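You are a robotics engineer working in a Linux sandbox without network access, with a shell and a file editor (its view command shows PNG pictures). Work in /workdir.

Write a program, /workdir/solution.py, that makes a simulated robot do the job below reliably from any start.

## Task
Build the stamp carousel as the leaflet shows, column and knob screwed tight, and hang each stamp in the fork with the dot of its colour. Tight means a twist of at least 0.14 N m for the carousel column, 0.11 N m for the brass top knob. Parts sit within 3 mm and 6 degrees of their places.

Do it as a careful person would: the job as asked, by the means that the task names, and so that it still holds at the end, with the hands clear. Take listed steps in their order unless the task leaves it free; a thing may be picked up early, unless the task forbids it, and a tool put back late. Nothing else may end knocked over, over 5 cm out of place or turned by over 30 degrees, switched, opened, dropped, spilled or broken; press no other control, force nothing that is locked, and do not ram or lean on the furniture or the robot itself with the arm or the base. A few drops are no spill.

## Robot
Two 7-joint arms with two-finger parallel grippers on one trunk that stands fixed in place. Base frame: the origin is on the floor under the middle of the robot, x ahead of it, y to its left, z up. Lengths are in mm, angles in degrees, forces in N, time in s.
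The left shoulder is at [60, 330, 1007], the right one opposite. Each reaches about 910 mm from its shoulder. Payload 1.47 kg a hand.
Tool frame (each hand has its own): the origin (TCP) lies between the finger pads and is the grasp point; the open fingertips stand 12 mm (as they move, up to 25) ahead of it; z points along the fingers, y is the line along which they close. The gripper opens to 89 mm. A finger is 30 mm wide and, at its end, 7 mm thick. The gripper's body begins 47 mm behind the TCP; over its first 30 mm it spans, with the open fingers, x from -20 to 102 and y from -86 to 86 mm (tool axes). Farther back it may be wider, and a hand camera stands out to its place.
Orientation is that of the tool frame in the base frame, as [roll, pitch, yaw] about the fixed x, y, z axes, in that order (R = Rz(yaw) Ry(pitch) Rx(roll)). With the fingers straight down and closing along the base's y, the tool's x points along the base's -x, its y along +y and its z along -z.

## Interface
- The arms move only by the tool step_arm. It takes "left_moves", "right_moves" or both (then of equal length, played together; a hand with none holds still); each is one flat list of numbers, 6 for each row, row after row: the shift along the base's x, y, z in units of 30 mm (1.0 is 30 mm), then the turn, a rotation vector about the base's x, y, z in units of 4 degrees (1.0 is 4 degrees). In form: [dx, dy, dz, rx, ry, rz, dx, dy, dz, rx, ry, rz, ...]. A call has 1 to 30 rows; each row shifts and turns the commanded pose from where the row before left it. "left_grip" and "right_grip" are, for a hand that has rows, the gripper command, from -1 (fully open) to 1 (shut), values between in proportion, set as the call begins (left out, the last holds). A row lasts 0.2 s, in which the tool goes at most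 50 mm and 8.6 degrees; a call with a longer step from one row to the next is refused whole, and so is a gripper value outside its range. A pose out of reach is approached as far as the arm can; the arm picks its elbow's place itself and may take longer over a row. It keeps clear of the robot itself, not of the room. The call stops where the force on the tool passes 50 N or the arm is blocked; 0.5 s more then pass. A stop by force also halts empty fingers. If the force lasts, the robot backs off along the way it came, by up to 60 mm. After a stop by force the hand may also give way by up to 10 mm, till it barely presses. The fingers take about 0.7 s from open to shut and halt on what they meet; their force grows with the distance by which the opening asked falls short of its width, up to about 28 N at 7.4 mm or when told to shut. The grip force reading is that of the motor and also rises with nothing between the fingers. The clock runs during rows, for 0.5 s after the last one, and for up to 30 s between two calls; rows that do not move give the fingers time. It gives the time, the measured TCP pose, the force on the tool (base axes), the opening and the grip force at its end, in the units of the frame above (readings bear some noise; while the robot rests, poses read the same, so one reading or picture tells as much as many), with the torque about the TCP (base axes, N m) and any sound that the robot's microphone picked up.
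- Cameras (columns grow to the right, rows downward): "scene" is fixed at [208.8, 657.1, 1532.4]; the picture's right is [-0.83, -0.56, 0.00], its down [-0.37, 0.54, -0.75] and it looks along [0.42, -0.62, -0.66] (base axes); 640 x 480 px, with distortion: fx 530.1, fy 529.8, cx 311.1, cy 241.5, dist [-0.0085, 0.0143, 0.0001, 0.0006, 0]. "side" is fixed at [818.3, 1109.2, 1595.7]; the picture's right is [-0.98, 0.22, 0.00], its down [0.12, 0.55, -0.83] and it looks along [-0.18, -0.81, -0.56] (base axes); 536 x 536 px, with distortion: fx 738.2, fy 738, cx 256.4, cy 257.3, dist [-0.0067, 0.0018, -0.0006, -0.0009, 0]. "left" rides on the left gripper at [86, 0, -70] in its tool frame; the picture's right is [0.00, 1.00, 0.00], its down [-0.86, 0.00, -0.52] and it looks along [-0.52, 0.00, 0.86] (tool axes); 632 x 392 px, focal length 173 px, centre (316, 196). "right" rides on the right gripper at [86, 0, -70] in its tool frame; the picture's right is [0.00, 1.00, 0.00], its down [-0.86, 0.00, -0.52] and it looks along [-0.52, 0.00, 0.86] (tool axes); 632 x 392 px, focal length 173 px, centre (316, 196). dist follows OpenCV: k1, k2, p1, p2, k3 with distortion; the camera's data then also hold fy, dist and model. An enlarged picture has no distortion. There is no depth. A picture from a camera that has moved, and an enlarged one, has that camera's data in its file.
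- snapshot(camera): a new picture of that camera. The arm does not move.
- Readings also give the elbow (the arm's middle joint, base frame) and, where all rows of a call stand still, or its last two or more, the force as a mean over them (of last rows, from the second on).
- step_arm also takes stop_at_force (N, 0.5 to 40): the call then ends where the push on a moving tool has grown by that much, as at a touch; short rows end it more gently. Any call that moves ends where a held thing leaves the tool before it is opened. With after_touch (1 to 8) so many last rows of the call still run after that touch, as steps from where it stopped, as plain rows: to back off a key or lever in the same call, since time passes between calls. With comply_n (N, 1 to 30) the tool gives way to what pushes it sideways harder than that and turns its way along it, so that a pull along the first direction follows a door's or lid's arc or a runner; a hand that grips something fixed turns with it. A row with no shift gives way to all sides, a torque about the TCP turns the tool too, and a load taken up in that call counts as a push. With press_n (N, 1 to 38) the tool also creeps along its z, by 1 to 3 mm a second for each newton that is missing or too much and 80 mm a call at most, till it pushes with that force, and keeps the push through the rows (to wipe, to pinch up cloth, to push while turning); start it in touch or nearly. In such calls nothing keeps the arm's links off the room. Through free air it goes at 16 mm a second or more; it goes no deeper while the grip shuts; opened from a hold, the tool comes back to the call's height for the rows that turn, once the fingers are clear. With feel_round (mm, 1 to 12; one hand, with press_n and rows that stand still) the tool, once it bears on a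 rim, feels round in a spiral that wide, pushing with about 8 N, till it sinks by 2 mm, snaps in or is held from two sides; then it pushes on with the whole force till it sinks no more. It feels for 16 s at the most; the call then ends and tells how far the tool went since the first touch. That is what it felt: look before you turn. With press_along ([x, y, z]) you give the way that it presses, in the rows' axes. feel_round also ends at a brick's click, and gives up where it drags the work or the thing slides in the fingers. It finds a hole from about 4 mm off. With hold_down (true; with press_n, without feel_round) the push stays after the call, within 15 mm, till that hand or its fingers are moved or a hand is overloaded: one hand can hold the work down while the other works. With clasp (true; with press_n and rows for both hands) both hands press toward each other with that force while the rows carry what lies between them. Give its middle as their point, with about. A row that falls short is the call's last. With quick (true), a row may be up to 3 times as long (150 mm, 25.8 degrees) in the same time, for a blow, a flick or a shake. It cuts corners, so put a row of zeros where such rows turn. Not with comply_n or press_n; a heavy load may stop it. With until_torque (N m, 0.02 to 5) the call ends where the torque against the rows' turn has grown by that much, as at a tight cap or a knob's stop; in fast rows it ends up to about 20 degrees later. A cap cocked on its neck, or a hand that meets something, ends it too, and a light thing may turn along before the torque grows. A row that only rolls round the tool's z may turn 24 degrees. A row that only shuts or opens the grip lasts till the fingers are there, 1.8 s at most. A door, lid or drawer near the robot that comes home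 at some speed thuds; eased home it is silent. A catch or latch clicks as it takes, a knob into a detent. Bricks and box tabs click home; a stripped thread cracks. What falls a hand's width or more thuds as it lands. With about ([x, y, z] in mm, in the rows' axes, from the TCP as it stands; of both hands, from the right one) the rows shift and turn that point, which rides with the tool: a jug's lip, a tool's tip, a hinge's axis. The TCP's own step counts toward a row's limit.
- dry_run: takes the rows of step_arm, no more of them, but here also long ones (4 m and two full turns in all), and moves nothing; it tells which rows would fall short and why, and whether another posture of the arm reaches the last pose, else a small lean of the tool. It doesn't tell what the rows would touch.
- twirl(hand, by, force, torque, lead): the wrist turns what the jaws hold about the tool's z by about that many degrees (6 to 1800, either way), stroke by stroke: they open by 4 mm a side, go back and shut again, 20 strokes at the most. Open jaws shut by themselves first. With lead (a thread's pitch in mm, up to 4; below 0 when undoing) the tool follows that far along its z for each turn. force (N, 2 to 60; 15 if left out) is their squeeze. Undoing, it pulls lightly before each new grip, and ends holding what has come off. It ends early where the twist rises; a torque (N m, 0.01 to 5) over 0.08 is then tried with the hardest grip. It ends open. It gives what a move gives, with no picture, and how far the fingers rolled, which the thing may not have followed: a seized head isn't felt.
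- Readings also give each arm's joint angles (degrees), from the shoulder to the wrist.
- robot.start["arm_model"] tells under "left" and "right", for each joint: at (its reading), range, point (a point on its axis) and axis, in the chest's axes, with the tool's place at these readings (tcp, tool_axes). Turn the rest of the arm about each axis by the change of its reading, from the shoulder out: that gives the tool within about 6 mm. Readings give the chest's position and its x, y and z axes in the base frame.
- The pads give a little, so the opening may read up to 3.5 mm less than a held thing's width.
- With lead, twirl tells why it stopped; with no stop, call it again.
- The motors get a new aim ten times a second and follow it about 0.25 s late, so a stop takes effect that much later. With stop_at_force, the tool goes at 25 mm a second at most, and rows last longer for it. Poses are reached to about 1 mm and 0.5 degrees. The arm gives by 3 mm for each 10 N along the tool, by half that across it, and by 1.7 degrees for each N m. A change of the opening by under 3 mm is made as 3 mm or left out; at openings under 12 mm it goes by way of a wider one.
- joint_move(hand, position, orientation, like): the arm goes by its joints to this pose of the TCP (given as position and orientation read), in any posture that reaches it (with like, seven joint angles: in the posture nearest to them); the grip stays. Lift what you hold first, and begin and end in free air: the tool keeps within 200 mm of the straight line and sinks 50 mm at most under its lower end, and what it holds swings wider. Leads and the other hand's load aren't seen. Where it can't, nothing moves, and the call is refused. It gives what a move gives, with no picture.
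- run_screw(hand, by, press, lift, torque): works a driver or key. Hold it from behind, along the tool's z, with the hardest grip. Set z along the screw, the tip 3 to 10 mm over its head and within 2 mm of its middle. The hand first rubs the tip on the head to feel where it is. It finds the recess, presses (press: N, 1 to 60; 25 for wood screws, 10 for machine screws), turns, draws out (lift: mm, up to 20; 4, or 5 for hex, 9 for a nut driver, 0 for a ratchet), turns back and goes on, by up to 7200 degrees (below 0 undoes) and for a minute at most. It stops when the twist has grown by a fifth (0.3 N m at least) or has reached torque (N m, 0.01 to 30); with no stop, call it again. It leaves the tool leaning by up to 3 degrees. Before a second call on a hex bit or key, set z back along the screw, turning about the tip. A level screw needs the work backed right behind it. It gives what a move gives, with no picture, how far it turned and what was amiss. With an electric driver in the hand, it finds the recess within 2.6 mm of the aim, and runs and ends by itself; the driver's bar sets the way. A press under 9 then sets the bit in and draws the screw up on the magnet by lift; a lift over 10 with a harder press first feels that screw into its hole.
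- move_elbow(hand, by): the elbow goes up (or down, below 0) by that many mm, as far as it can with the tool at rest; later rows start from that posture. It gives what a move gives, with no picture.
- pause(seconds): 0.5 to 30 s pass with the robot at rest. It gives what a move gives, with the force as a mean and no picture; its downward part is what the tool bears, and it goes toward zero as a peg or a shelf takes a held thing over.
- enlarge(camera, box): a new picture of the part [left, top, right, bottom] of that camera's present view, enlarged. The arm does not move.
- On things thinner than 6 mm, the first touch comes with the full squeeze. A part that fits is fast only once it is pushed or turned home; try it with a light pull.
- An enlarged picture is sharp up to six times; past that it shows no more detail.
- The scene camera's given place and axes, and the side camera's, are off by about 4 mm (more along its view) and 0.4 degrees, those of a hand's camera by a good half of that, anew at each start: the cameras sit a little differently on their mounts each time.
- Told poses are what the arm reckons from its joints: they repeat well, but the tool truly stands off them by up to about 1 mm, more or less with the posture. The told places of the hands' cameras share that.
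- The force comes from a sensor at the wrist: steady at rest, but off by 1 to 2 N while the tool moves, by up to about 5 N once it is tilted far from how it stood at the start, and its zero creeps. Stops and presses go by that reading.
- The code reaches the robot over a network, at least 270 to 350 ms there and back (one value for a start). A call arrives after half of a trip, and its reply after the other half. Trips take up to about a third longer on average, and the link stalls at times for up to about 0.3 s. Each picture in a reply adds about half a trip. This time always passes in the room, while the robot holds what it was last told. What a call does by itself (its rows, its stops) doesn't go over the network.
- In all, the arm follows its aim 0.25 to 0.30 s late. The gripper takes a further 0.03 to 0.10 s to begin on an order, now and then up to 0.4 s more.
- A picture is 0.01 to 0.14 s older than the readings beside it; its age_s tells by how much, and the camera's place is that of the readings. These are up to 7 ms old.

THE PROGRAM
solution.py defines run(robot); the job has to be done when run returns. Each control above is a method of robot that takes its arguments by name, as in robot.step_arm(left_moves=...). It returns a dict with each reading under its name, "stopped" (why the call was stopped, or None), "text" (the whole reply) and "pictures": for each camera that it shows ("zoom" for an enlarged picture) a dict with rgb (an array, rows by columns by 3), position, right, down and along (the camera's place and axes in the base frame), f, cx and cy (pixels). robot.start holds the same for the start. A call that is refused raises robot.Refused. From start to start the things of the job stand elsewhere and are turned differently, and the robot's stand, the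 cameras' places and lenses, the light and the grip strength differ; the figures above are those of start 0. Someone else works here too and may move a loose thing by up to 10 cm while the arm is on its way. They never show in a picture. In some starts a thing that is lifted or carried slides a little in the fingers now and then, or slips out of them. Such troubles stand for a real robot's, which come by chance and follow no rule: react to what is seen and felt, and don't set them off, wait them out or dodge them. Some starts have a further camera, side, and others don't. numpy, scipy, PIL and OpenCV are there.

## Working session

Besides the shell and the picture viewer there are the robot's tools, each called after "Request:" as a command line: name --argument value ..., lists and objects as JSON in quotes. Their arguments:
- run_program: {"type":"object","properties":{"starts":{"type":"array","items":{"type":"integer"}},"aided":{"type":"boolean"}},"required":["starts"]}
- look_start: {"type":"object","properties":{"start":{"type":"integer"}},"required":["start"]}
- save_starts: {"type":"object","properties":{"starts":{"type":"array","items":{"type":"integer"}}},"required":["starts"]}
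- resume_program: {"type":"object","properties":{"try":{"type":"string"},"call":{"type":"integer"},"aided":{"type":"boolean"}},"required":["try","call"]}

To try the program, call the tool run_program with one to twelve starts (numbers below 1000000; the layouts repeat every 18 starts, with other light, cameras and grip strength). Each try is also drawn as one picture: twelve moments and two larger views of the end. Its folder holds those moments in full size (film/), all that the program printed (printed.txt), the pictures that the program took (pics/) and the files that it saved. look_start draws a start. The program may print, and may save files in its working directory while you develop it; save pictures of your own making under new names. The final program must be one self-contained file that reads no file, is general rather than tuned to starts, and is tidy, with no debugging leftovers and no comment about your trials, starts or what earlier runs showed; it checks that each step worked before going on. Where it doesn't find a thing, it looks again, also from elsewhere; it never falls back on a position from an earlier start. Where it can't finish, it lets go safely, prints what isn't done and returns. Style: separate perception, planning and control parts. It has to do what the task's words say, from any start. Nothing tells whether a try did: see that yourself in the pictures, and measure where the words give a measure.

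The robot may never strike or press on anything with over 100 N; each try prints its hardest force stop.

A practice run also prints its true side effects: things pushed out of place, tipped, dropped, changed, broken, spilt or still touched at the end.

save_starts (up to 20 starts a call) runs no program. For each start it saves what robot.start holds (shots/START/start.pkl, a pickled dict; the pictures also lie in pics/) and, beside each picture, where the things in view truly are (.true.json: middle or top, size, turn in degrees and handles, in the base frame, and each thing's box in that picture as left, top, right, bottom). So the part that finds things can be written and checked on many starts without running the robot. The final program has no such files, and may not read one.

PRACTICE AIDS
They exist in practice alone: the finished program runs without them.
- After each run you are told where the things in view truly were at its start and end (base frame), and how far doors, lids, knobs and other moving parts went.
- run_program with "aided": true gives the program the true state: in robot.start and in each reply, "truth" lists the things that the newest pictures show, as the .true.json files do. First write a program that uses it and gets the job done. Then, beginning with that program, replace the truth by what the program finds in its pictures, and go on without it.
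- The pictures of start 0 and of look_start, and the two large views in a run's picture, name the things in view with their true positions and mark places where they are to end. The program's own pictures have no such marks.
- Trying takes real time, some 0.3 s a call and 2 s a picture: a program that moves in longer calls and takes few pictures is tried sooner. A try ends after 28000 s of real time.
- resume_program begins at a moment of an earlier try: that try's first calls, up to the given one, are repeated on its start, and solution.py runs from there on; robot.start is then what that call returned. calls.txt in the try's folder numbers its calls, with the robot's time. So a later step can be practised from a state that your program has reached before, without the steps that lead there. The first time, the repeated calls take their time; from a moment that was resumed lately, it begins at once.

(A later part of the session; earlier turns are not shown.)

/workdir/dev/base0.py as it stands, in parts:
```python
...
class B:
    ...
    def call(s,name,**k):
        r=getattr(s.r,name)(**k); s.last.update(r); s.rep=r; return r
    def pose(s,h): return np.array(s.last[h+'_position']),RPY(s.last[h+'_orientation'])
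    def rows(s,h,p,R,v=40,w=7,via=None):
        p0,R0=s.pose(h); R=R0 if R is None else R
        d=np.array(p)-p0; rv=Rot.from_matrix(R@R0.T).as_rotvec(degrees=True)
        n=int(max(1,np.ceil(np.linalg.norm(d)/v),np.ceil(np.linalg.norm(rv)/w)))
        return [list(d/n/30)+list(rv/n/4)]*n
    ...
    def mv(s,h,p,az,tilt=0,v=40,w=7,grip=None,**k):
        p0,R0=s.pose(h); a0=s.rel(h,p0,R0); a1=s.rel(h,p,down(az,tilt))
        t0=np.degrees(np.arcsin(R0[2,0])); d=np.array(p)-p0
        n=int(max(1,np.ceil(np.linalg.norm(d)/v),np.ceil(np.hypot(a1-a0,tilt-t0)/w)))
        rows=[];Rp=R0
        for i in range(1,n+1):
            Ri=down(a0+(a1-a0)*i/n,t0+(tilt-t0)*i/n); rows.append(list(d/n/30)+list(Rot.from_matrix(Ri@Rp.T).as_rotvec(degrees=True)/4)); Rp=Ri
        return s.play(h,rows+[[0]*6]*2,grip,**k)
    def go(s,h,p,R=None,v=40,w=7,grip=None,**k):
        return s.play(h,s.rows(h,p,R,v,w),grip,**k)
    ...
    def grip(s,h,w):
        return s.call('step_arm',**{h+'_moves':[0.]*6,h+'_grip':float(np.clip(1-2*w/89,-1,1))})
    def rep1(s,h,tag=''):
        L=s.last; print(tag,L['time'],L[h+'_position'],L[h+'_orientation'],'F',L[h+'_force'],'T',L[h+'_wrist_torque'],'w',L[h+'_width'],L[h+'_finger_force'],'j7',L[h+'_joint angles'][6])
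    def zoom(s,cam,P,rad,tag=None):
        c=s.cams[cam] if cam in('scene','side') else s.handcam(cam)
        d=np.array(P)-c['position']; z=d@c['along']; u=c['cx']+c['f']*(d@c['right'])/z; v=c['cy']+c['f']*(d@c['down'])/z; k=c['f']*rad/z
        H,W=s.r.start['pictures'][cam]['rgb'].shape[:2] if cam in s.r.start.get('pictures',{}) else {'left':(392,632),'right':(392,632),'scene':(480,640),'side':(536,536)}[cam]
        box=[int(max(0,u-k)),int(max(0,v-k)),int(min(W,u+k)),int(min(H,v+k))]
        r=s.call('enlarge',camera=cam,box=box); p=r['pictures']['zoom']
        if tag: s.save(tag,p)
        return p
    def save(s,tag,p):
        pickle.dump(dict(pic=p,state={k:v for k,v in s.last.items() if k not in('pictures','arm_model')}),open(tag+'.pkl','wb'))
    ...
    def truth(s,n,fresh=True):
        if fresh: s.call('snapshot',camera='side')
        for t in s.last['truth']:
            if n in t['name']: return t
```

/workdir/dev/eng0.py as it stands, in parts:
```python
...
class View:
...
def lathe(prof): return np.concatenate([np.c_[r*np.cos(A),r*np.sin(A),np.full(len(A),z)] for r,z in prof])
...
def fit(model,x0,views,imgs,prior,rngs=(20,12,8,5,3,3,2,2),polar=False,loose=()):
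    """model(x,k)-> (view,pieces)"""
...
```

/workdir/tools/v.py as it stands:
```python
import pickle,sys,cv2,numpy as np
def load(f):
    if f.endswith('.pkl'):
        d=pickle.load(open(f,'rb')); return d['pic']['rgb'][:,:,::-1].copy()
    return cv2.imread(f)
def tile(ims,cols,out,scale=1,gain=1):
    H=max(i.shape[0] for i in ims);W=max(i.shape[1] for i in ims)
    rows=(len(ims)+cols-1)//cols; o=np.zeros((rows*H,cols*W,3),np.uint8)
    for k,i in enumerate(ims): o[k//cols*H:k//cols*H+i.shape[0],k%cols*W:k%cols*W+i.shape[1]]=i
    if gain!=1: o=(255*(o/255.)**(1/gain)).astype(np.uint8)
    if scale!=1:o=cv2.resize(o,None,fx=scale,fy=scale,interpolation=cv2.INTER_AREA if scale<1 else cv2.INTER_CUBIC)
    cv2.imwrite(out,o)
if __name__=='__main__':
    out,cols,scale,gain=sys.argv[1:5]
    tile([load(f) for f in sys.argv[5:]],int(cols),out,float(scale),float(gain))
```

View /workdir/view/a.png

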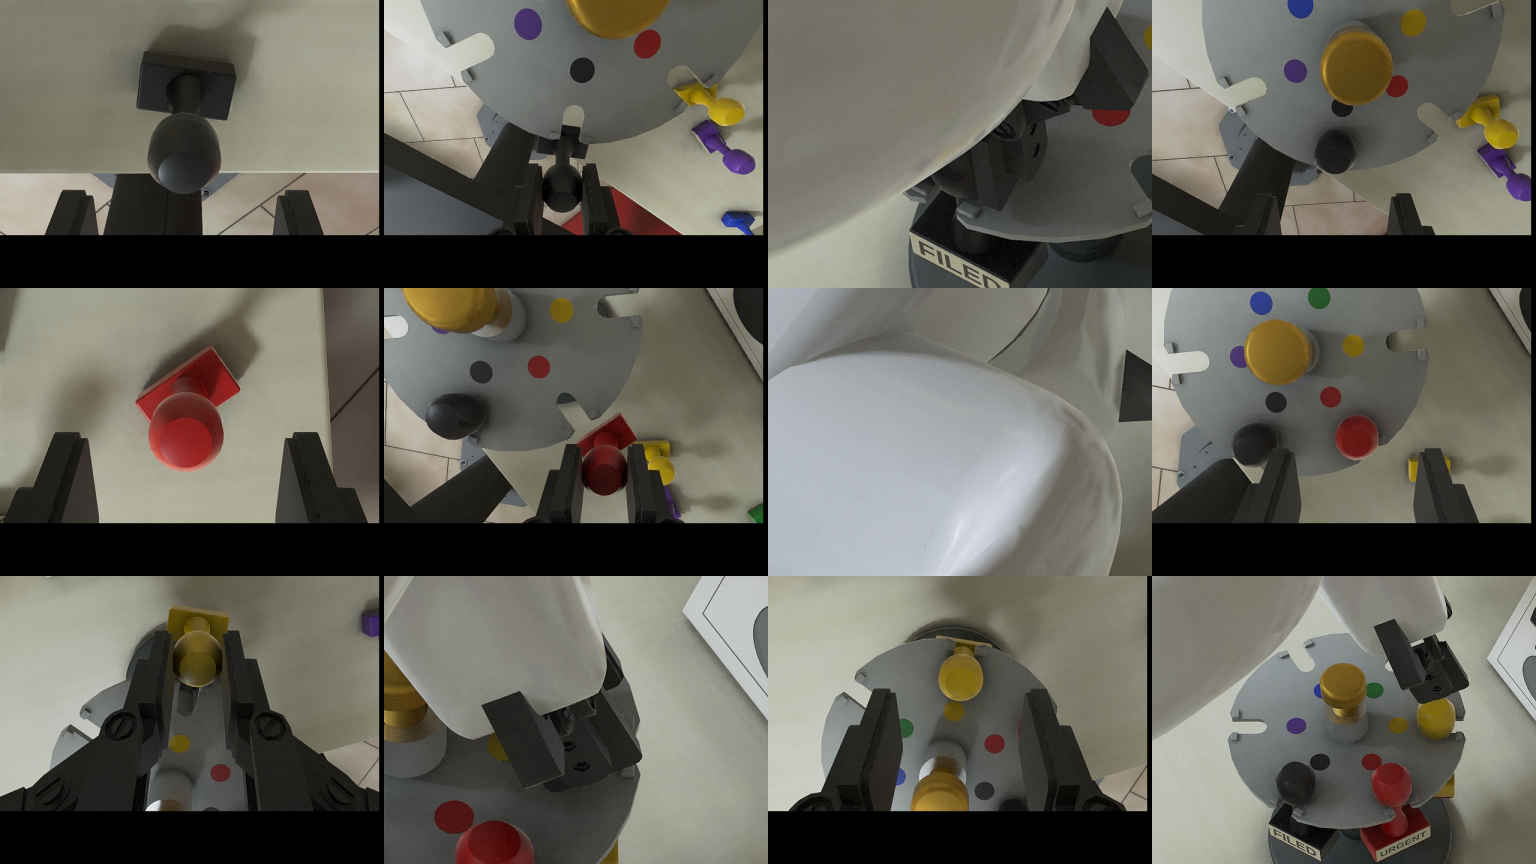

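```bash
cd /workdir; cat > dev/e4.py <<'E'
def run(robot):
    b=B(robot); b.cams=robot.start['pictures']
    T={t['name']:t for t in robot.start['truth']}
    def box(h,bx,tag):
        r=b.call('enlarge',camera=h,box=bx); b.save(tag,r['pictures']['zoom'])
        for t in r['truth']: T[t['name']]=t
    def high(h): p=b.pose(h)[0]; b.go(h,[p[0],p[1],1130])
    high('left'); high('right')
    b.mv('left',[420,480,1130],20); 
    for y in(-60,-330):
        b.mv('right',[470,y,1120],0,35); box('right',[110,0,522,256],f'sv_right{y}'); b.rep1('right')
    b.mv('right',[420,-480,1130],-20)
    for y in(60,330):
        b.mv('left',[470,y,1120],0,35); box('left',[110,0,522,256],f'sv_left{y}'); b.rep1('left')
    W=np.array(T['carousel wheel']['centre']); W[2]=803; h='left'
    if len(sys.argv)<99:
        for k,(az,tl,z,dx) in enumerate([(0,31,1000,-40),(0,31,990,0),(90,0,985,0),(-90,0,985,0),(170,0,985,0),(60,0,985,-60)]):
            b.mv(h,[W[0]+dx,W[1],z],az,tl); b.zoom(h,W,60,f'w{k}')
            if k==1:
                for w in(89,50,20):
                    b.grip(h,w); box(h,[196,185,436,334] if w>60 else [236,190,396,289],f'f{w}')
                b.grip(h,89)
    pickle.dump(T,open('T.pkl','wb'))
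import sys
E
cat dev/base0.py dev/e4.py > solution.py
```

```text
(no output)
```

Request:
run_program --starts '[18,20,21,22,23,24,27,28,31,32,33,34]' --aided true

```text
start 18: the program ran to its end; ended at 67 s after 32 calls; force stops 0; side effects: none; picture: runs/010_start18/film.png
truly, at the start (base frame, mm): iron carousel foot middle [675.0, 92.0, 819.0], turned 159.0 degrees; carousel wheel middle [571.0, 346.0, 811.0], turned -111.0 degrees; red office stamp middle [589.0, -125.0, 837.0], turned -68.0 degrees; yellow office stamp middle [521.0, 45.0, 837.0], turned 61.0 degrees; green office stamp middle [586.0, -257.0, 837.0], turned 92.0 degrees; blue office stamp middle [708.0, -124.0, 837.0], turned -100.0 degrees; purple office stamp middle [733.0, -284.0, 837.0], turned 148.0 degrees; black office stamp middle [790.0, -194.0, 837.0], turned -102.0 degrees; carousel column middle [729.0, 321.0, 869.0], turned 5.0 degrees; brass top knob middle [761.0, 393.0, 813.0], turned 35.0 degrees; top card drawer middle [648.0, 565.0, 666.0], slid to 0.0 (shut 0.0, open 336.0)
truly, at the end (base frame, mm): iron carousel foot middle [675.0, 92.0, 819.0], turned 159.0 degrees; carousel wheel middle [571.0, 346.0, 811.0], turned -111.0 degrees; red office stamp middle [589.0, -125.0, 837.0], turned -68.0 degrees; yellow office stamp middle [521.0, 45.0, 837.0], turned 61.0 degrees; green office stamp middle [586.0, -257.0, 837.0], turned 92.0 degrees; blue office stamp middle [708.0, -124.0, 837.0], turned -100.0 degrees; purple office stamp middle [733.0, -284.0, 837.0], turned 148.0 degrees; black office stamp middle [790.0, -194.0, 837.0], turned -102.0 degrees; carousel column middle [729.0, 321.0, 869.0], turned 5.0 degrees;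 brass top knob middle [761.0, 393.0, 813.0], turned 35.0 degrees; top card drawer middle [648.0, 565.0, 666.0], slid to 0.0 (shut 0.0, open 336.0)
truly, parts that move: top card drawer slides from 0 (shut) to 336 (open) mm: 0 at the start, 0 to 0 on the way, 0 at the end
 15.0 [470.9, -59.6, 1119.4] [180.0, -35.2, 0.0] F [-0.4, -0.9, 0.1] T [0.12, -0.05, 0.07] w 88.8 0.0 j7 48.5
 18.1 [470.0, -330.1, 1119.6] [-179.7, -34.8, -0.2] F [-0.2, -0.4, 0.3] T [0.06, 0.0, 0.04] w 88.8 0.1 j7 11.9
 24.5 [469.4, 60.1, 1120.0] [180.0, -34.9, 0.0] F [0.0, 0.3, 0.2] T [-0.04, 0.04, -0.02] w 88.8 0.1 j7 39.3
 27.7 [470.4, 330.5, 1119.8] [180.0, -34.9, 0.0] F [0.0, 0.2, 0.0] T [-0.02, 0.02, 0.0] w 88.8 0.0 j7 0.5

start 20: the program ran to its end; ended at 71 s after 33 calls; force stops 0; side effects: none; picture: runs/010_start20/film.png
truly, at the start (base frame, mm): iron carousel foot middle [675.0, -134.0, 819.0], turned 20.0 degrees; carousel wheel middle [645.0, 46.0, 811.0], turned -97.0 degrees; red office stamp middle [700.0, -414.0, 837.0], turned 88.0 degrees; yellow office stamp middle [656.0, -276.0, 837.0], turned 103.0 degrees; green office stamp middle [728.0, -305.0, 837.0], turned 15.0 degrees; blue office stamp middle [556.0, -230.0, 837.0], turned 102.0 degrees; purple office stamp middle [609.0, -394.0, 837.0], turned -97.0 degrees; black office stamp middle [762.0, -408.0, 837.0], turned 86.0 degrees; carousel column middle [765.0, 55.0, 869.0], turned -32.0 degrees; brass top knob middle [695.0, 166.0, 813.0], turned -161.0 degrees
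truly, at the end (base frame, mm): iron carousel foot middle [675.0, -134.0, 819.0], turned 20.0 degrees; carousel wheel middle [645.0, 46.0, 811.0], turned -97.0 degrees; red office stamp middle [700.0, -414.0, 837.0], turned 88.0 degrees; yellow office stamp middle [656.0, -276.0, 837.0], turned 103.0 degrees; green office stamp middle [728.0, -305.0, 837.0], turned 15.0 degrees; blue office stamp middle [556.0, -230.0, 837.0], turned 102.0 degrees; purple office stamp middle [609.0, -394.0, 837.0], turned -97.0 degrees; black office stamp middle [762.0, -408.0, 837.0], turned 86.0 degrees; carousel column middle [765.0, 55.0, 869.0], turned -32.0 degrees; brass top knob middle [695.0, 166.0, 813.0], turned -161.0 degrees; top tissue drawer middle [698.0, -225.0, 666.0], slid to 0.0 (shut 0.0, open 336.0); stamp carousel leaflet middle [912.0, -236.0, 933.0], turned -89.0 degrees
truly, parts that move: top tissue drawer slides from 0 (shut) to 336 (open) mm: 0 at the start, 0 to 0 on the way, 0 at the end
 16.9 [469.9, -61.4, 1119.4] [-179.9, -35.1, -0.1] F [0.9, 0.2, 1.3] T [-0.01, 0.21, -0.02] w 88.8 0.1 j7 51.5
 20.2 [469.1, -330.0, 1120.2] [179.8, -34.8, 0.1] F [0.9, 0.3, 1.2] T [-0.01, 0.21, -0.02] w 88.8 0.1 j7 17.9
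 26.8 [469.5, 60.0, 1119.9] [179.9, -35.0, 0.4] F [0.2, 0.0, 0.1] T [-0.01, 0.05, -0.02] w 88.8 0.1 j7 40.1
 30.1 [470.5, 330.9, 1119.7] [179.9, -35.0, 0.1] F [0.2, -0.1, -0.2] T [0.01, 0.01, 0.0] w 88.8 0.0 j7 1.0

start 21: the program ran to its end; ended at 70 s after 33 calls; force stops 0; side effects: none; picture: runs/010_start21/film.png
truly, at the start (base frame, mm): iron carousel foot middle [635.0, 9.0, 819.0], turned -103.0 degrees; carousel wheel middle [521.0, 196.0, 811.0], turned -94.0 degrees; red office stamp middle [501.0, -100.0, 837.0], turned 30.0 degrees; yellow office stamp middle [552.0, -230.0, 837.0], turned -14.0 degrees; green office stamp middle [647.0, -271.0, 837.0], turned -20.0 degrees; blue office stamp middle [740.0, -239.0, 837.0], turned 115.0 degrees; purple office stamp middle [469.0, 45.0, 837.0], turned 125.0 degrees; black office stamp middle [639.0, -119.0, 837.0], turned -118.0 degrees; carousel column middle [675.0, 300.0, 869.0], turned 31.0 degrees; brass top knob middle [579.0, 311.0, 813.0], turned -70.0 degrees
truly, at the end (base frame, mm): iron carousel foot middle [635.0, 9.0, 819.0], turned -103.0 degrees; carousel wheel middle [521.0, 196.0, 811.0], turned -94.0 degrees; red office stamp middle [501.0, -100.0, 837.0], turned 30.0 degrees; yellow office stamp middle [552.0, -230.0, 837.0], turned -14.0 degrees; green office stamp middle [647.0, -271.0, 837.0], turned -20.0 degrees; blue office stamp middle [740.0, -239.0, 837.0], turned 115.0 degrees; purple office stamp middle [469.0, 45.0, 837.0], turned 125.0 degrees; black office stamp middle [639.0, -119.0, 837.0], turned -118.0 degrees; carousel column middle [675.0, 300.0, 869.0], turned 31.0 degrees; brass top knob middle [579.0, 311.0, 813.0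], turned -70.0 degrees; stamp carousel leaflet middle [831.0, 21.0, 933.0], turned -89.0 degrees; top tissue drawer middle [598.0, -75.0, 666.0], slid to 0.0 (shut 0.0, open 336.0)
truly, parts that move: top tissue drawer slides from 0 (shut) to 336 (open) mm: 0 at the start, 0 to 0 on the way, 0 at the end
 17.3 [470.9, -61.4, 1119.5] [179.9, -34.8, 0.2] F [0.0, -0.1, 0.1] T [0.02, -0.02, -0.01] w 88.7 0.1 j7 44.2
 20.5 [470.5, -330.3, 1120.0] [-180.0, -35.2, -0.1] F [0.2, -0.2, 0.0] T [0.03, -0.01, 0.02] w 88.7 0.0 j7 6.3
 27.0 [470.4, 60.5, 1120.5] [179.9, -34.9, 0.4] F [0.1, 0.4, 0.4] T [-0.03, 0.04, -0.06] w 88.7 0.0 j7 48.9
 30.4 [470.3, 330.6, 1119.3] [180.0, -35.3, -0.2] F [0.2, 0.5, 0.5] T [-0.04, 0.05, -0.06] w 88.7 0.1 j7 12.6

start 22: the program ran to its end; ended at 70 s after 33 calls; force stops 0; side effects: none; picture: runs/010_start22/film.png
truly, at the start (base frame, mm): iron carousel foot middle [518.0, 159.0, 819.0], turned 121.0 degrees; carousel wheel middle [470.0, 353.0, 811.0], turned -1.0 degrees; red office stamp middle [568.0, -129.0, 837.0], turned 140.0 degrees; yellow office stamp middle [626.0, -33.0, 837.0], turned -90.0 degrees; green office stamp middle [436.0, -83.0, 837.0], turned -120.0 degrees; blue office stamp middle [725.0, -192.0, 837.0], turned -54.0 degrees; purple office stamp middle [421.0, -213.0, 837.0], turned 175.0 degrees; black office stamp middle [393.0, 113.0, 837.0], turned 106.0 degrees; carousel column middle [729.0, 373.0, 869.0], turned -27.0 degrees; brass top knob middle [624.0, 286.0, 813.0], turned -22.0 degrees; stamp carousel leaflet middle [774.0, 120.0, 933.0], turned -90.0 degrees; top tissue drawer middle [548.0, 25.0, 666.0], slid to 0.0 (shut 0.0, open 336.0)
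truly, at the end (base frame, mm): iron carousel foot middle [518.0, 159.0, 819.0], turned 121.0 degrees; carousel wheel middle [470.0, 353.0, 811.0], turned -1.0 degrees; red office stamp middle [568.0, -129.0, 837.0], turned 140.0 degrees; yellow office stamp middle [626.0, -33.0, 837.0], turned -90.0 degrees; green office stamp middle [436.0, -83.0, 837.0], turned -120.0 degrees; blue office stamp middle [725.0, -192.0, 837.0], turned -54.0 degrees; purple office stamp middle [421.0, -213.0, 837.0], turned 175.0 degrees; black office stamp middle [393.0, 113.0, 837.0], turned 106.0 degrees; carousel column middle [729.0, 373.0, 869.0], turned -27.0 degrees; brass top knob middle [624.0, 286.0, 813.0], turned -22.0 degrees; top card drawer middle [548.0, 615.0, 666.0], slid to 0.0 (shut 0.0, open 336.0); stamp carousel leaflet middle [774.0, 120.0, 933.0], turned -90.0 degrees
truly, parts that move: top tissue drawer slides from 0 (shut) to 336 (open) mm: 0 at the start, 0 to 0 on the way, 0 at the end; top card drawer slides from 0 (shut) to 336 (open) mm: 0 at the start, 0 to 0 on the way, 0 at the end
 17.2 [468.9, -61.6, 1120.0] [-179.9, -35.2, -0.1] F [-0.1, 0.0, 0.5] T [0.0, 0.01, 0.01] w 88.7 0.0 j7 46.9
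 20.4 [469.7, -329.3, 1119.0] [179.8, -34.9, 0.2] F [0.0, 0.2, 0.4] T [-0.04, 0.01, -0.03] w 88.7 0.0 j7 9.2
 26.8 [470.5, 59.1, 1120.0] [-179.9, -34.6, 0.1] F [-0.1, 0.9, -0.3] T [-0.11, -0.05, -0.07] w 88.7 0.0 j7 50.6
 30.0 [469.6, 331.1, 1120.8] [-180.0, -35.3, -0.1] F [0.0, 0.7, -0.2] T [-0.08, -0.04, -0.06] w 88.7 0.0 j7 16.4

start 23: the program ran to its end; ended at 69 s after 33 calls; force stops 0; side effects: none; picture: runs/010_start23/film.png
truly, at the start (base frame, mm): iron carousel foot middle [621.0, -10.0, 819.0], turned -95.0 degrees; carousel wheel middle [578.0, 172.0, 811.0], turned 89.0 degrees; red office stamp middle [561.0, -188.0, 837.0], turned 28.0 degrees; yellow office stamp middle [652.0, -177.0, 837.0], turned -145.0 degrees; green office stamp middle [632.0, -342.0, 837.0], turned -3.0 degrees; blue office stamp middle [468.0, 69.0, 837.0], turned 102.0 degrees; purple office stamp middle [523.0, -245.0, 837.0], turned 137.0 degrees; black office stamp middle [539.0, -313.0, 837.0], turned 58.0 degrees; carousel column middle [683.0, 173.0, 869.0], turned -14.0 degrees; brass top knob middle [801.0, 284.0, 813.0], turned 83.0 degrees
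truly, at the end (base frame, mm): iron carousel foot middle [621.0, -10.0, 819.0], turned -95.0 degrees; carousel wheel middle [578.0, 172.0, 811.0], turned 89.0 degrees; red office stamp middle [561.0, -188.0, 837.0], turned 28.0 degrees; yellow office stamp middle [652.0, -177.0, 837.0], turned -145.0 degrees; green office stamp middle [632.0, -342.0, 837.0], turned -3.0 degrees; blue office stamp middle [468.0, 69.0, 837.0], turned 102.0 degrees; purple office stamp middle [523.0, -245.0, 837.0], turned 137.0 degrees; black office stamp middle [539.0, -313.0, 837.0], turned 58.0 degrees; carousel column middle [683.0, 173.0, 869.0], turned -14.0 degrees; brass top knob middle [801.0, 284.0, 813.0], turned 83.0 degrees; stamp carousel leaflet middle [821.0, -7.0, 933.0], turned -88.0 degrees; top card drawer middle [598.0, 465.0, 666.0], slid to 0.0 (shut 0.0, open 336.0); top tissue drawer middle [598.0, -125.0, 666.0], slid to 0.0 (shut 0.0, open 336.0)
truly, parts that move: top card drawer slides from 0 (shut) to 336 (open) mm: 0 at the start, 0 to 0 on the way, 0 at the end; top tissue drawer slides from 0 (shut) to 336 (open) mm: 0 at the start, 0 to 0 on the way, 0 at the end
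 16.7 [469.3, -60.3, 1119.5] [180.0, -35.3, 0.1] F [-0.1, -0.5, 0.9] T [0.07, 0.06, 0.03] w 88.7 0.1 j7 48.2
 19.9 [469.9, -330.8, 1119.7] [-179.8, -34.9, -0.1] F [-0.1, -0.6, 1.0] T [0.07, 0.08, 0.05] w 88.7 0.0 j7 11.5
 26.5 [470.5, 59.1, 1119.7] [-179.7, -35.0, 0.3] F [0.3, 0.4, 0.2] T [-0.06, 0.05, -0.01] w 88.7 0.0 j7 42.2
 29.7 [469.4, 331.4, 1120.2] [179.6, -34.9, 0.1] F [0.6, 0.2, 0.2] T [-0.04, 0.08, -0.01] w 88.7 0.0 j7 2.2

start 24: the program ran to its end; ended at 71 s after 33 calls; force stops 0; side effects: none; picture: runs/010_start24/film.png
truly, at the start (base frame, mm): iron carousel foot middle [625.0, 26.0, 819.0], turned -94.0 degrees; carousel wheel middle [604.0, 302.0, 811.0], turned 163.0 degrees; red office stamp middle [605.0, -168.0, 837.0], turned -104.0 degrees; yellow office stamp middle [584.0, 162.0, 837.0], turned -176.0 degrees; green office stamp middle [704.0, -167.0, 837.0], turned -118.0 degrees; blue office stamp middle [673.0, -262.0, 837.0], turned -172.0 degrees; purple office stamp middle [604.0, -242.0, 837.0], turned 117.0 degrees; black office stamp middle [528.0, -91.0, 837.0], turned -120.0 degrees; carousel column middle [734.0, 259.0, 869.0], turned 4.0 degrees; brass top knob middle [629.0, -96.0, 813.0], turned -117.0 degrees
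truly, at the end (base frame, mm): iron carousel foot middle [625.0, 26.0, 819.0], turned -94.0 degrees; carousel wheel middle [604.0, 302.0, 811.0], turned 163.0 degrees; red office stamp middle [605.0, -168.0, 837.0], turned -104.0 degrees; yellow office stamp middle [584.0, 162.0, 837.0], turned -176.0 degrees; green office stamp middle [704.0, -167.0, 837.0], turned -118.0 degrees; blue office stamp middle [673.0, -262.0, 837.0], turned -172.0 degrees; purple office stamp middle [604.0, -242.0, 837.0], turned 117.0 degrees; black office stamp middle [528.0, -91.0, 837.0], turned -120.0 degrees; carousel column middle [734.0, 259.0, 869.0], turned 4.0 degrees; brass top knob middle [629.0, -96.0, 813.0], turned -117.0 degrees; top card drawer middle [648.0, 515.0, 666.0], slid to 0.0 (shut 0.0, open 336.0); stamp carousel leaflet middle [850.0, -3.0, 933.0], turned -88.0 degrees
truly, parts that move: top card drawer slides from 0 (shut) to 336 (open) mm: 0 at the start, 0 to 0 on the way, 0 at the end
 17.5 [472.1, -61.2, 1119.6] [-179.9, -34.9, -0.3] F [-0.2, 0.1, -0.1] T [-0.05, -0.05, -0.01] w 88.8 0.0 j7 53.8
 20.8 [469.6, -330.2, 1119.5] [179.9, -35.1, -0.1] F [0.1, -0.1, 0.1] T [-0.03, 0.02, 0.01] w 88.8 0.0 j7 22.9
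 27.5 [469.7, 58.5, 1119.5] [180.0, -35.1, -0.2] F [0.3, 0.1, -0.5] T [-0.02, -0.01, -0.01] w 88.8 0.0 j7 53.4
 30.8 [469.7, 331.5, 1120.5] [179.9, -35.2, 0.2] F [0.1, -0.4, -0.2] T [0.04, -0.02, 0.04] w 88.8 0.0 j7 21.4

start 27: the program ran to its end; ended at 70 s after 33 calls; force stops 0; side effects: none; picture: runs/010_start27/film.png
truly, at the start (base frame, mm): iron carousel foot middle [523.0, -110.0, 819.0], turned -173.0 degrees; carousel wheel middle [547.0, 148.0, 811.0], turned 121.0 degrees; red office stamp middle [571.0, -336.0, 837.0], turned 77.0 degrees; yellow office stamp middle [684.0, -329.0, 837.0], turned -120.0 degrees; green office stamp middle [624.0, -272.0, 837.0], turned -4.0 degrees; blue office stamp middle [639.0, -73.0, 837.0], turned 178.0 degrees; purple office stamp middle [494.0, -257.0, 837.0], turned 130.0 degrees; black office stamp middle [520.0, -393.0, 837.0], turned -169.0 degrees; carousel column middle [686.0, 193.0, 869.0], turned 11.0 degrees; brass top knob middle [740.0, 229.0, 813.0], turned 106.0 degrees; stamp carousel leaflet middle [809.0, -54.0, 933.0], turned -90.0 degrees
truly, at the end (base frame, mm): iron carousel foot middle [523.0, -110.0, 819.0], turned -173.0 degrees; carousel wheel middle [547.0, 148.0, 811.0], turned 121.0 degrees; red office stamp middle [571.0, -336.0, 837.0], turned 77.0 degrees; yellow office stamp middle [684.0, -329.0, 837.0], turned -120.0 degrees; green office stamp middle [624.0, -272.0, 837.0], turned -4.0 degrees; blue office stamp middle [639.0, -73.0, 837.0], turned 178.0 degrees; purple office stamp middle [494.0, -257.0, 837.0], turned 130.0 degrees; black office stamp middle [520.0, -393.0, 837.0], turned -169.0 degrees; carousel column middle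 [686.0, 193.0, 869.0], turned 11.0 degrees; brass top knob middle [740.0, 229.0, 813.0], turned 106.0 degrees; stamp carousel leaflet middle [809.0, -54.0, 933.0], turned -90.0 degrees; top card drawer middle [598.0, 415.0, 666.0], slid to 0.0 (shut 0.0, open 336.0)
truly, parts that move: top card drawer slides from 0 (shut) to 336 (open) mm: 0 at the start, 0 to 0 on the way, 0 at the end
 17.3 [469.8, -59.6, 1119.0] [-179.9, -35.2, -0.4] F [0.1, 0.1, -0.3] T [-0.02, -0.01, -0.03] w 88.9 0.1 j7 52.3
 20.5 [469.1, -330.5, 1119.7] [-179.8, -34.9, -0.2] F [0.1, 0.1, -0.3] T [-0.01, 0.0, -0.02] w 88.9 0.0 j7 18.2
 27.0 [469.0, 60.4, 1120.1] [-180.0, -34.9, -0.1] F [1.1, 1.4, -1.3] T [-0.15, 0.01, -0.15] w 88.9 0.0 j7 39.7
 30.4 [470.2, 330.4, 1120.3] [180.0, -34.8, 0.0] F [0.9, 1.3, -1.7] T [-0.13, -0.04, -0.12] w 88.9 0.1 j7 1.0

start 28: the program ran to its end; ended at 67 s after 33 calls; force stops 0; side effects: none; picture: runs/010_start28/film.png
truly, at the start (base frame, mm): iron carousel foot middle [525.0, -22.0, 819.0], turned -9.0 degrees; carousel wheel middle [561.0, 170.0, 811.0], turned -84.0 degrees; red office stamp middle [496.0, -234.0, 837.0], turned -22.0 degrees; yellow office stamp middle [749.0, -276.0, 837.0], turned -66.0 degrees; green office stamp middle [578.0, -224.0, 837.0], turned 81.0 degrees; blue office stamp middle [626.0, -161.0, 837.0], turned 117.0 degrees; purple office stamp middle [544.0, -160.0, 837.0], turned 2.0 degrees; black office stamp middle [485.0, -347.0, 837.0], turned -173.0 degrees; carousel column middle [683.0, 208.0, 869.0], turned -4.0 degrees; brass top knob middle [431.0, 150.0, 813.0], turned 175.0 degrees; stamp carousel leaflet middle [815.0, -11.0, 933.0], turned -88.0 degrees
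truly, at the end (base frame, mm): iron carousel foot middle [525.0, -22.0, 819.0], turned -9.0 degrees; carousel wheel middle [561.0, 170.0, 811.0], turned -84.0 degrees; red office stamp middle [496.0, -234.0, 837.0], turned -22.0 degrees; yellow office stamp middle [749.0, -276.0, 837.0], turned -66.0 degrees; green office stamp middle [578.0, -224.0, 837.0], turned 81.0 degrees; blue office stamp middle [626.0, -161.0, 837.0], turned 117.0 degrees; purple office stamp middle [544.0, -160.0, 837.0], turned 2.0 degrees; black office stamp middle [485.0, -347.0, 837.0], turned -173.0 degrees; carousel column middle [683.0, 208.0, 869.0], turned -4.0 degrees; brass top knob middle [431.0, 150.0, 813.0], turned 175.0 degrees; stamp carousel leaflet middle [815.0, -11.0, 933.0], turned -88.0 degrees; top card drawer middle [598.0, 465.0, 666.0], slid to 0.0 (shut 0.0, open 336.0); top tissue drawer middle [598.0, -125.0, 666.0], slid to 0.0 (shut 0.0, open 336.0)
truly, parts that move: top card drawer slides from 0 (shut) to 336 (open) mm: 0 at the start, 0 to 0 on the way, 0 at the end; top tissue drawer slides from 0 (shut) to 336 (open) mm: 0 at the start, 0 to 0 on the way, 0 at the end
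 17.0 [469.0, -60.4, 1119.5] [179.9, -35.1, 0.1] F [0.7, -0.6, 1.0] T [0.08, 0.18, 0.06] w 88.8 0.1 j7 52.0
 20.1 [469.9, -329.9, 1119.4] [179.9, -35.1, 0.1] F [0.5, -0.6, 1.0] T [0.08, 0.16, 0.06] w 88.8 0.1 j7 18.9
 26.4 [469.2, 60.0, 1119.8] [-179.9, -34.9, 0.2] F [-0.1, 0.4, -0.1] T [-0.06, -0.02, -0.01] w 88.8 0.1 j7 40.6
 29.5 [470.3, 330.9, 1119.8] [179.9, -35.0, 0.2] F [-0.4, 0.1, 0.2] T [-0.02, -0.03, 0.01] w 88.8 0.1 j7 1.6

start 31: the program ran to its end; ended at 68 s after 32 calls; force stops 0; side effects: none; picture: runs/010_start31/film.png
truly, at the start (base frame, mm): iron carousel foot middle [622.0, 132.0, 819.0], turned 83.0 degrees; carousel wheel middle [557.0, 358.0, 811.0], turned -157.0 degrees; red office stamp middle [642.0, -281.0, 837.0], turned -118.0 degrees; yellow office stamp middle [676.0, -28.0, 837.0], turned 90.0 degrees; green office stamp middle [655.0, -165.0, 837.0], turned -105.0 degrees; blue office stamp middle [520.0, -109.0, 837.0], turned 48.0 degrees; purple office stamp middle [596.0, -69.0, 837.0], turned -172.0 degrees; black office stamp middle [862.0, -207.0, 837.0], turned 95.0 degrees; carousel column middle [695.0, 301.0, 869.0], turned 9.0 degrees; brass top knob middle [748.0, 393.0, 813.0], turned 144.0 degrees
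truly, at the end (base frame, mm): iron carousel foot middle [622.0, 132.0, 819.0], turned 83.0 degrees; carousel wheel middle [557.0, 358.0, 811.0], turned -157.0 degrees; red office stamp middle [642.0, -281.0, 837.0], turned -118.0 degrees; yellow office stamp middle [676.0, -28.0, 837.0], turned 90.0 degrees; green office stamp middle [655.0, -165.0, 837.0], turned -105.0 degrees; blue office stamp middle [520.0, -109.0, 837.0], turned 48.0 degrees; purple office stamp middle [596.0, -69.0, 837.0], turned -172.0 degrees; black office stamp middle [862.0, -207.0, 837.0], turned 95.0 degrees; carousel column middle [695.0, 301.0, 869.0], turned 9.0 degrees; brass top knob middle [748.0, 393.0, 813.0], turned 144.0 degrees; top card drawer middle [648.0, 565.0, 666.0], slid to 0.0 (shut 0.0, open 336.0)
truly, parts that move: top card drawer slides from 0 (shut) to 336 (open) mm: 0 at the start, 0 to 0 on the way, 0 at the end
 14.6 [470.0, -59.1, 1118.7] [179.9, -34.9, 0.4] F [0.3, -0.1, -0.2] T [-0.01, 0.0, 0.01] w 88.8 0.0 j7 46.3
 17.8 [470.2, -330.2, 1120.5] [-180.0, -35.1, -0.1] F [0.2, 0.0, -0.3] T [-0.01, -0.02, 0.01] w 88.8 0.0 j7 9.5
 24.5 [470.4, 59.6, 1120.1] [179.9, -34.7, -0.1] F [0.1, 0.2, 0.0] T [-0.02, 0.02, 0.02] w 88.8 0.1 j7 40.8
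 27.8 [469.6, 330.0, 1120.0] [179.9, -35.2, 0.2] F [0.1, 0.3, 0.1] T [-0.03, 0.03, 0.01] w 88.8 0.1 j7 2.5

start 32: the program ran to its end; ended at 70 s after 33 calls; force stops 0; side effects: none; picture: runs/010_start32/film.png
truly, at the start (base frame, mm): iron carousel foot middle [623.0, -37.0, 819.0], turned 50.0 degrees; carousel wheel middle [576.0, 217.0, 811.0], turned -20.0 degrees; red office stamp middle [579.0, -173.0, 837.0], turned -168.0 degrees; yellow office stamp middle [580.0, -275.0, 837.0], turned -42.0 degrees; green office stamp middle [656.0, -320.0, 837.0], turned 68.0 degrees; blue office stamp middle [519.0, -164.0, 837.0], turned -39.0 degrees; purple office stamp middle [704.0, -167.0, 837.0], turned 64.0 degrees; black office stamp middle [684.0, -245.0, 837.0], turned 80.0 degrees; carousel column middle [736.0, 179.0, 869.0], turned -29.0 degrees; brass top knob middle [812.0, 247.0, 813.0], turned -9.0 degrees
truly, at the end (base frame, mm): iron carousel foot middle [623.0, -37.0, 819.0], turned 50.0 degrees; carousel wheel middle [576.0, 217.0, 811.0], turned -20.0 degrees; red office stamp middle [579.0, -173.0, 837.0], turned -168.0 degrees; yellow office stamp middle [580.0, -275.0, 837.0], turned -42.0 degrees; green office stamp middle [656.0, -320.0, 837.0], turned 68.0 degrees; blue office stamp middle [519.0, -164.0, 837.0], turned -39.0 degrees; purple office stamp middle [704.0, -167.0, 837.0], turned 64.0 degrees; black office stamp middle [684.0, -245.0, 837.0], turned 80.0 degrees; carousel column middle [736.0, 179.0, 869.0], turned -29.0 degrees; brass top knob middle [812.0, 247.0, 813.0], turned -9.0 degrees; top card drawer middle [648.0, 415.0, 666.0], slid to 0.0 (shut 0.0, open 336.0)
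truly, parts that move: top card drawer slides from 0 (shut) to 336 (open) mm: 0 at the start, 0 to 0 on the way, 0 at the end
 17.0 [469.7, -60.0, 1119.0] [-179.7, -35.1, -0.3] F [-0.7, 0.1, 0.8] T [-0.02, -0.03, 0.0] w 88.9 0.0 j7 57.2
 20.4 [469.1, -329.6, 1119.7] [179.7, -34.9, 0.0] F [-0.3, 0.2, 0.6] T [-0.03, 0.01, -0.01] w 88.9 0.2 j7 28.4
 27.0 [469.6, 59.7, 1119.7] [179.7, -35.0, 0.4] F [0.1, 0.2, -0.2] T [-0.06, -0.02, -0.05] w 88.9 0.1 j7 53.2
 30.2 [470.2, 330.2, 1119.5] [-179.7, -34.8, -0.1] F [0.1, 0.2, 0.2] T [-0.05, 0.0, -0.04] w 88.9 0.1 j7 20.6

start 33: the program ran to its end; ended at 70 s after 32 calls; force stops 0; side effects: none; picture: runs/010_start33/film.png
truly, at the start (base frame, mm): iron carousel foot middle [636.0, 35.0, 819.0], turned -118.0 degrees; carousel wheel middle [600.0, 239.0, 811.0], turned -102.0 degrees; red office stamp middle [697.0, -302.0, 837.0], turned 118.0 degrees; yellow office stamp middle [612.0, -160.0, 837.0], turned 122.0 degrees; green office stamp middle [797.0, -360.0, 837.0], turned 129.0 degrees; blue office stamp middle [688.0, -137.0, 837.0], turned 114.0 degrees; purple office stamp middle [623.0, -296.0, 837.0], turned -150.0 degrees; black office stamp middle [511.0, -245.0, 837.0], turned 74.0 degrees; carousel column middle [731.0, 237.0, 869.0], turned -12.0 degrees; brass top knob middle [735.0, 178.0, 813.0], turned 115.0 degrees
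truly, at the end (base frame, mm): iron carousel foot middle [636.0, 35.0, 819.0], turned -118.0 degrees; carousel wheel middle [600.0, 239.0, 811.0], turned -102.0 degrees; red office stamp middle [697.0, -302.0, 837.0], turned 118.0 degrees; yellow office stamp middle [612.0, -160.0, 837.0], turned 122.0 degrees; green office stamp middle [797.0, -360.0, 837.0], turned 129.0 degrees; blue office stamp middle [688.0, -137.0, 837.0], turned 114.0 degrees; purple office stamp middle [623.0, -296.0, 837.0], turned -150.0 degrees; black office stamp middle [511.0, -245.0, 837.0], turned 74.0 degrees; carousel column middle [731.0, 237.0, 869.0], turned -12.0 degrees; brass top knob middle [735.0, 178.0, 813.0], turned 115.0 degrees; top card drawer middle [648.0, 465.0, 666.0], slid to 0.0 (shut 0.0, open 336.0); stamp carousel leaflet middle [874.0, -30.0, 933.0], turned -90.0 degrees
truly, parts that move: top card drawer slides from 0 (shut) to 336 (open) mm: 0 at the start, 0 to 0 on the way, 0 at the end
 15.1 [469.1, -61.2, 1119.3] [-179.9, -34.8, 0.2] F [1.1, -0.2, -0.4] T [0.04, 0.1, 0.02] w 88.9 0.0 j7 51.8
 18.4 [469.3, -329.7, 1119.9] [180.0, -35.1, -0.2] F [1.0, 0.3, -0.3] T [-0.02, 0.09, -0.02] w 88.9 0.1 j7 19.5
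 25.2 [470.0, 59.6, 1120.6] [-180.0, -34.9, 0.1] F [0.1, 0.2, -0.9] T [-0.03, -0.09, -0.01] w 88.9 0.0 j7 41.4
 28.6 [469.9, 330.7, 1119.6] [179.9, -35.1, 0.0] F [0.2, 0.3, -0.5] T [-0.03, -0.02, -0.02] w 88.9 0.0 j7 2.3

start 34: the program ran to its end; ended at 71 s after 33 calls; force stops 0; side effects: none; picture: runs/010_start34/film.png
truly, at the start (base frame, mm): iron carousel foot middle [632.0, -96.0, 819.0], turned -90.0 degrees; carousel wheel middle [554.0, 178.0, 811.0], turned 53.0 degrees; red office stamp middle [470.0, -305.0, 837.0], turned -179.0 degrees; yellow office stamp middle [517.0, -123.0, 837.0], turned -60.0 degrees; green office stamp middle [599.0, 29.0, 837.0], turned -132.0 degrees; blue office stamp middle [693.0, -325.0, 837.0], turned 100.0 degrees; purple office stamp middle [566.0, -251.0, 837.0], turned 100.0 degrees; black office stamp middle [575.0, -365.0, 837.0], turned -17.0 degrees; carousel column middle [730.0, 196.0, 869.0], turned -11.0 degrees; brass top knob middle [489.0, -64.0, 813.0], turned -94.0 degrees
truly, at the end (base frame, mm): iron carousel foot middle [632.0, -96.0, 819.0], turned -90.0 degrees; carousel wheel middle [554.0, 178.0, 811.0], turned 53.0 degrees; red office stamp middle [470.0, -305.0, 837.0], turned -179.0 degrees; yellow office stamp middle [517.0, -123.0, 837.0], turned -60.0 degrees; green office stamp middle [599.0, 29.0, 837.0], turned -132.0 degrees; blue office stamp middle [693.0, -325.0, 837.0], turned 100.0 degrees; purple office stamp middle [566.0, -251.0, 837.0], turned 100.0 degrees; black office stamp middle [575.0, -365.0, 837.0], turned -17.0 degrees; carousel column middle [730.0, 196.0, 869.0], turned -11.0 degrees; brass top knob middle [489.0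, -64.0, 813.0], turned -94.0 degrees; stamp carousel leaflet middle [820.0, -58.0, 933.0], turned -93.0 degrees; top card drawer middle [598.0, 415.0, 666.0], slid to 0.0 (shut 0.0, open 336.0)
truly, parts that move: top card drawer slides from 0 (shut) to 336 (open) mm: 0 at the start, 0 to 0 on the way, 0 at the end
 16.9 [470.5, -61.3, 1119.1] [179.8, -35.0, 0.0] F [-0.9, -0.2, -0.3] T [0.02, -0.14, 0.01] w 88.8 0.0 j7 48.7
 20.2 [469.7, -329.8, 1119.7] [180.0, -34.9, 0.0] F [-0.7, -0.1, -0.5] T [0.01, -0.13, 0.01] w 88.8 0.1 j7 12.6
 26.8 [469.7, 59.8, 1120.2] [-179.9, -35.1, 0.3] F [0.4, 0.5, -0.5] T [-0.07, 0.03, -0.07] w 88.8 0.1 j7 43.3
 30.2 [469.5, 330.2, 1120.5] [-179.9, -35.0, -0.1] F [0.4, 0.5, -0.6] T [-0.07, 0.02, -0.07] w 88.8 0.0 j7 4.0
```

```bash
cd /workdir; ls runs
```

```text
002_start0
003_start0
004_start0
005_start1
006_start1
007_start1
008_start1
009_start1
010_start18
010_start20
010_start21
010_start22
010_start23
010_start24
010_start27
010_start28
010_start31
010_start32
010_start33
010_start34
```

```bash
cd /workdir
cat > dev/c1.py <<'E'
import sys,glob; sys.path[:0]=['dev','tools']
from eng0 import *; from v import tile
from scipy.optimize import least_squares
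np.set_printoptions(precision=2,suppress=True,linewidth=200)
def L(f):
    d=pickle.load(open(f,'rb')); v=View(d['pic']); v.st=d['state']; return v
MR=np.array([[0,1,0],[-.8556,0,-.5176],[-.5176,0,.8556]]); 
def corr(v,x):
    """x: shift & turn of camera in camera axes"""
    import copy; w=copy.copy(v); w.o=v.o+x[:3]@v.R; w.R=Rot.from_rotvec(x[3:6],degrees=True).as_matrix().T@v.R; return w
if __name__=='__main__':
  out={}
  for d in sorted(glob.glob('runs/010_*')):
    T=pickle.load(open(d+'/T.pkl','rb'))['carousel wheel']
    vs=[L(f'{d}/w{k}.pkl') for k in range(6)]
    imgs=[cv2.GaussianBlur(v.rgb.astype(np.float32),(0,0),.8) for v in vs]
    def dots(c,yaw,r=32,rd=6):
        return [lathe([(rd,0)])+[c[0]+r*np.cos(np.radians(yaw+30+60*k)),c[1]+r*np.sin(np.radians(yaw+30+60*k)),c[2]] for k in range(6)]
    def model(x,k): return corr(vs[k],x),dots(x[6:9],x[9],x[10],x[11])
    x0=np.r_[np.zeros(6),T['centre'][:2],803,T['yaw'],32,6]
    x,e,sd=fit(model,x0,vs,imgs,[5]*3+[1]*3+[3,3,3,3,2,1],rngs=(20,14,8,5,3,2,2))
    # per-view residual
    res=[]
    for k in range(6):
        y,e2,_=fit(lambda y,_:(corr(vs[k],x),dots(y[:3],y[3],x[10],x[11])),x[6:10],[vs[k]],[imgs[k]],[3,3,3,3],rngs=(5,3,2))
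        res.append(y-x[6:10])
    print(d[-2:],x[:6],x[6:10]-x0[6:10],x[10:],'%.2f'%e,'rms',np.sqrt((np.array(res)**2).mean(0)))
    out[d]=x
  pickle.dump(out,open('dev/cal.pkl','wb'))
  v=vs[2]; p=np.array(v.st['left_position']); R=Rot.from_euler('xyz',v.st['left_orientation'],degrees=True).as_matrix(); print((v.o-p)@R, np.round(v.R@R,4).tolist())
  tile([L(f'runs/010_start{s}/f{w}.pkl').rgb[:,:,::-1] for s in(18,33) for w in (89,50,20)],3,'view/a.png',0.8,1.6)
E
python3 dev/c1.py
```

```text
18 [-0.64  1.65  0.31  0.22  0.08  0.28] [-0.05 -0.65  0.46 -0.55] [31.94  6.13] 0.13 rms [0.05 0.05 0.14 0.02]
20 [ 1.06 -3.85  5.82 -0.25 -0.07  0.11] [ 0.12  1.37 -0.21 -0.32] [32.08  6.19] 0.26 rms [0.11 0.12 0.23 0.02]
21 [ 0.28  4.2   1.47  0.16 -0.03 -0.2 ] [0.37 0.77 0.55 0.47] [31.99  6.15] 0.14 rms [0.06 0.05 0.16 0.03]
22 [ 0.22 -0.05  3.26 -0.1  -0.39  0.05] [-0.16  0.12  0.63  0.31] [31.95  6.1 ] 0.21 rms [0.07 0.13 0.09 0.05]
23 [-1.47 -0.34 -1.26 -0.15 -0.12 -0.02] [-0.    0.28  1.31  0.41] [31.95  6.06] 0.25 rms [0.11 0.06 0.17 0.04]
24 [ 0.88 -0.46 -5.03 -0.15  0.04 -0.15] [ 0.22 -0.04 -0.21  0.55] [32.02  6.12] 0.12 rms [0.05 0.05 0.14 0.02]
27 [-0.21  0.87  3.24  0.04 -0.29 -0.19] [-0.08 -0.24  0.37  0.43] [31.99  6.05] 0.15 rms [0.04 0.09 0.13 0.08]
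28 [-2.41 -0.8  -2.13 -0.18  0.41 -0.13] [ 0.36 -0.26 -0.59 -0.44] [32.11  6.17] 0.11 rms [0.03 0.04 0.08 0.02]
31 [-1.02 -2.58  1.31 -0.04  0.1   0.21] [ 0.17 -0.53 -0.84  0.1 ] [32.09  6.19] 0.14 rms [0.03 0.05 0.16 0.03]
32 [ 0.91 -2.06 -2.18  0.01 -0.21 -0.08] [ 0.45 -0.1   0.2   0.02] [32.01  6.1 ] 0.20 rms [0.06 0.11 0.22 0.05]
33 [ 1.12 -0.12 -2.13 -0.14 -0.05  0.12] [-0.87 -1.07  0.33  0.13] [31.94  6.05] 0.15 rms [0.07 0.08 0.17 0.02]
34 [-0.27  1.4  -0.03  0.01  0.17  0.21] [ 0.14 -0.12  0.01  0.17] [31.99  6.11] 0.10 rms [0.05 0.02 0.08 0.01]
[ 85.87  -0.47 -70.25] [[0.0005, 1.0, 0.0005], [-0.8559, 0.0007, -0.5172], [-0.5172, -0.0002, 0.8559]]
```

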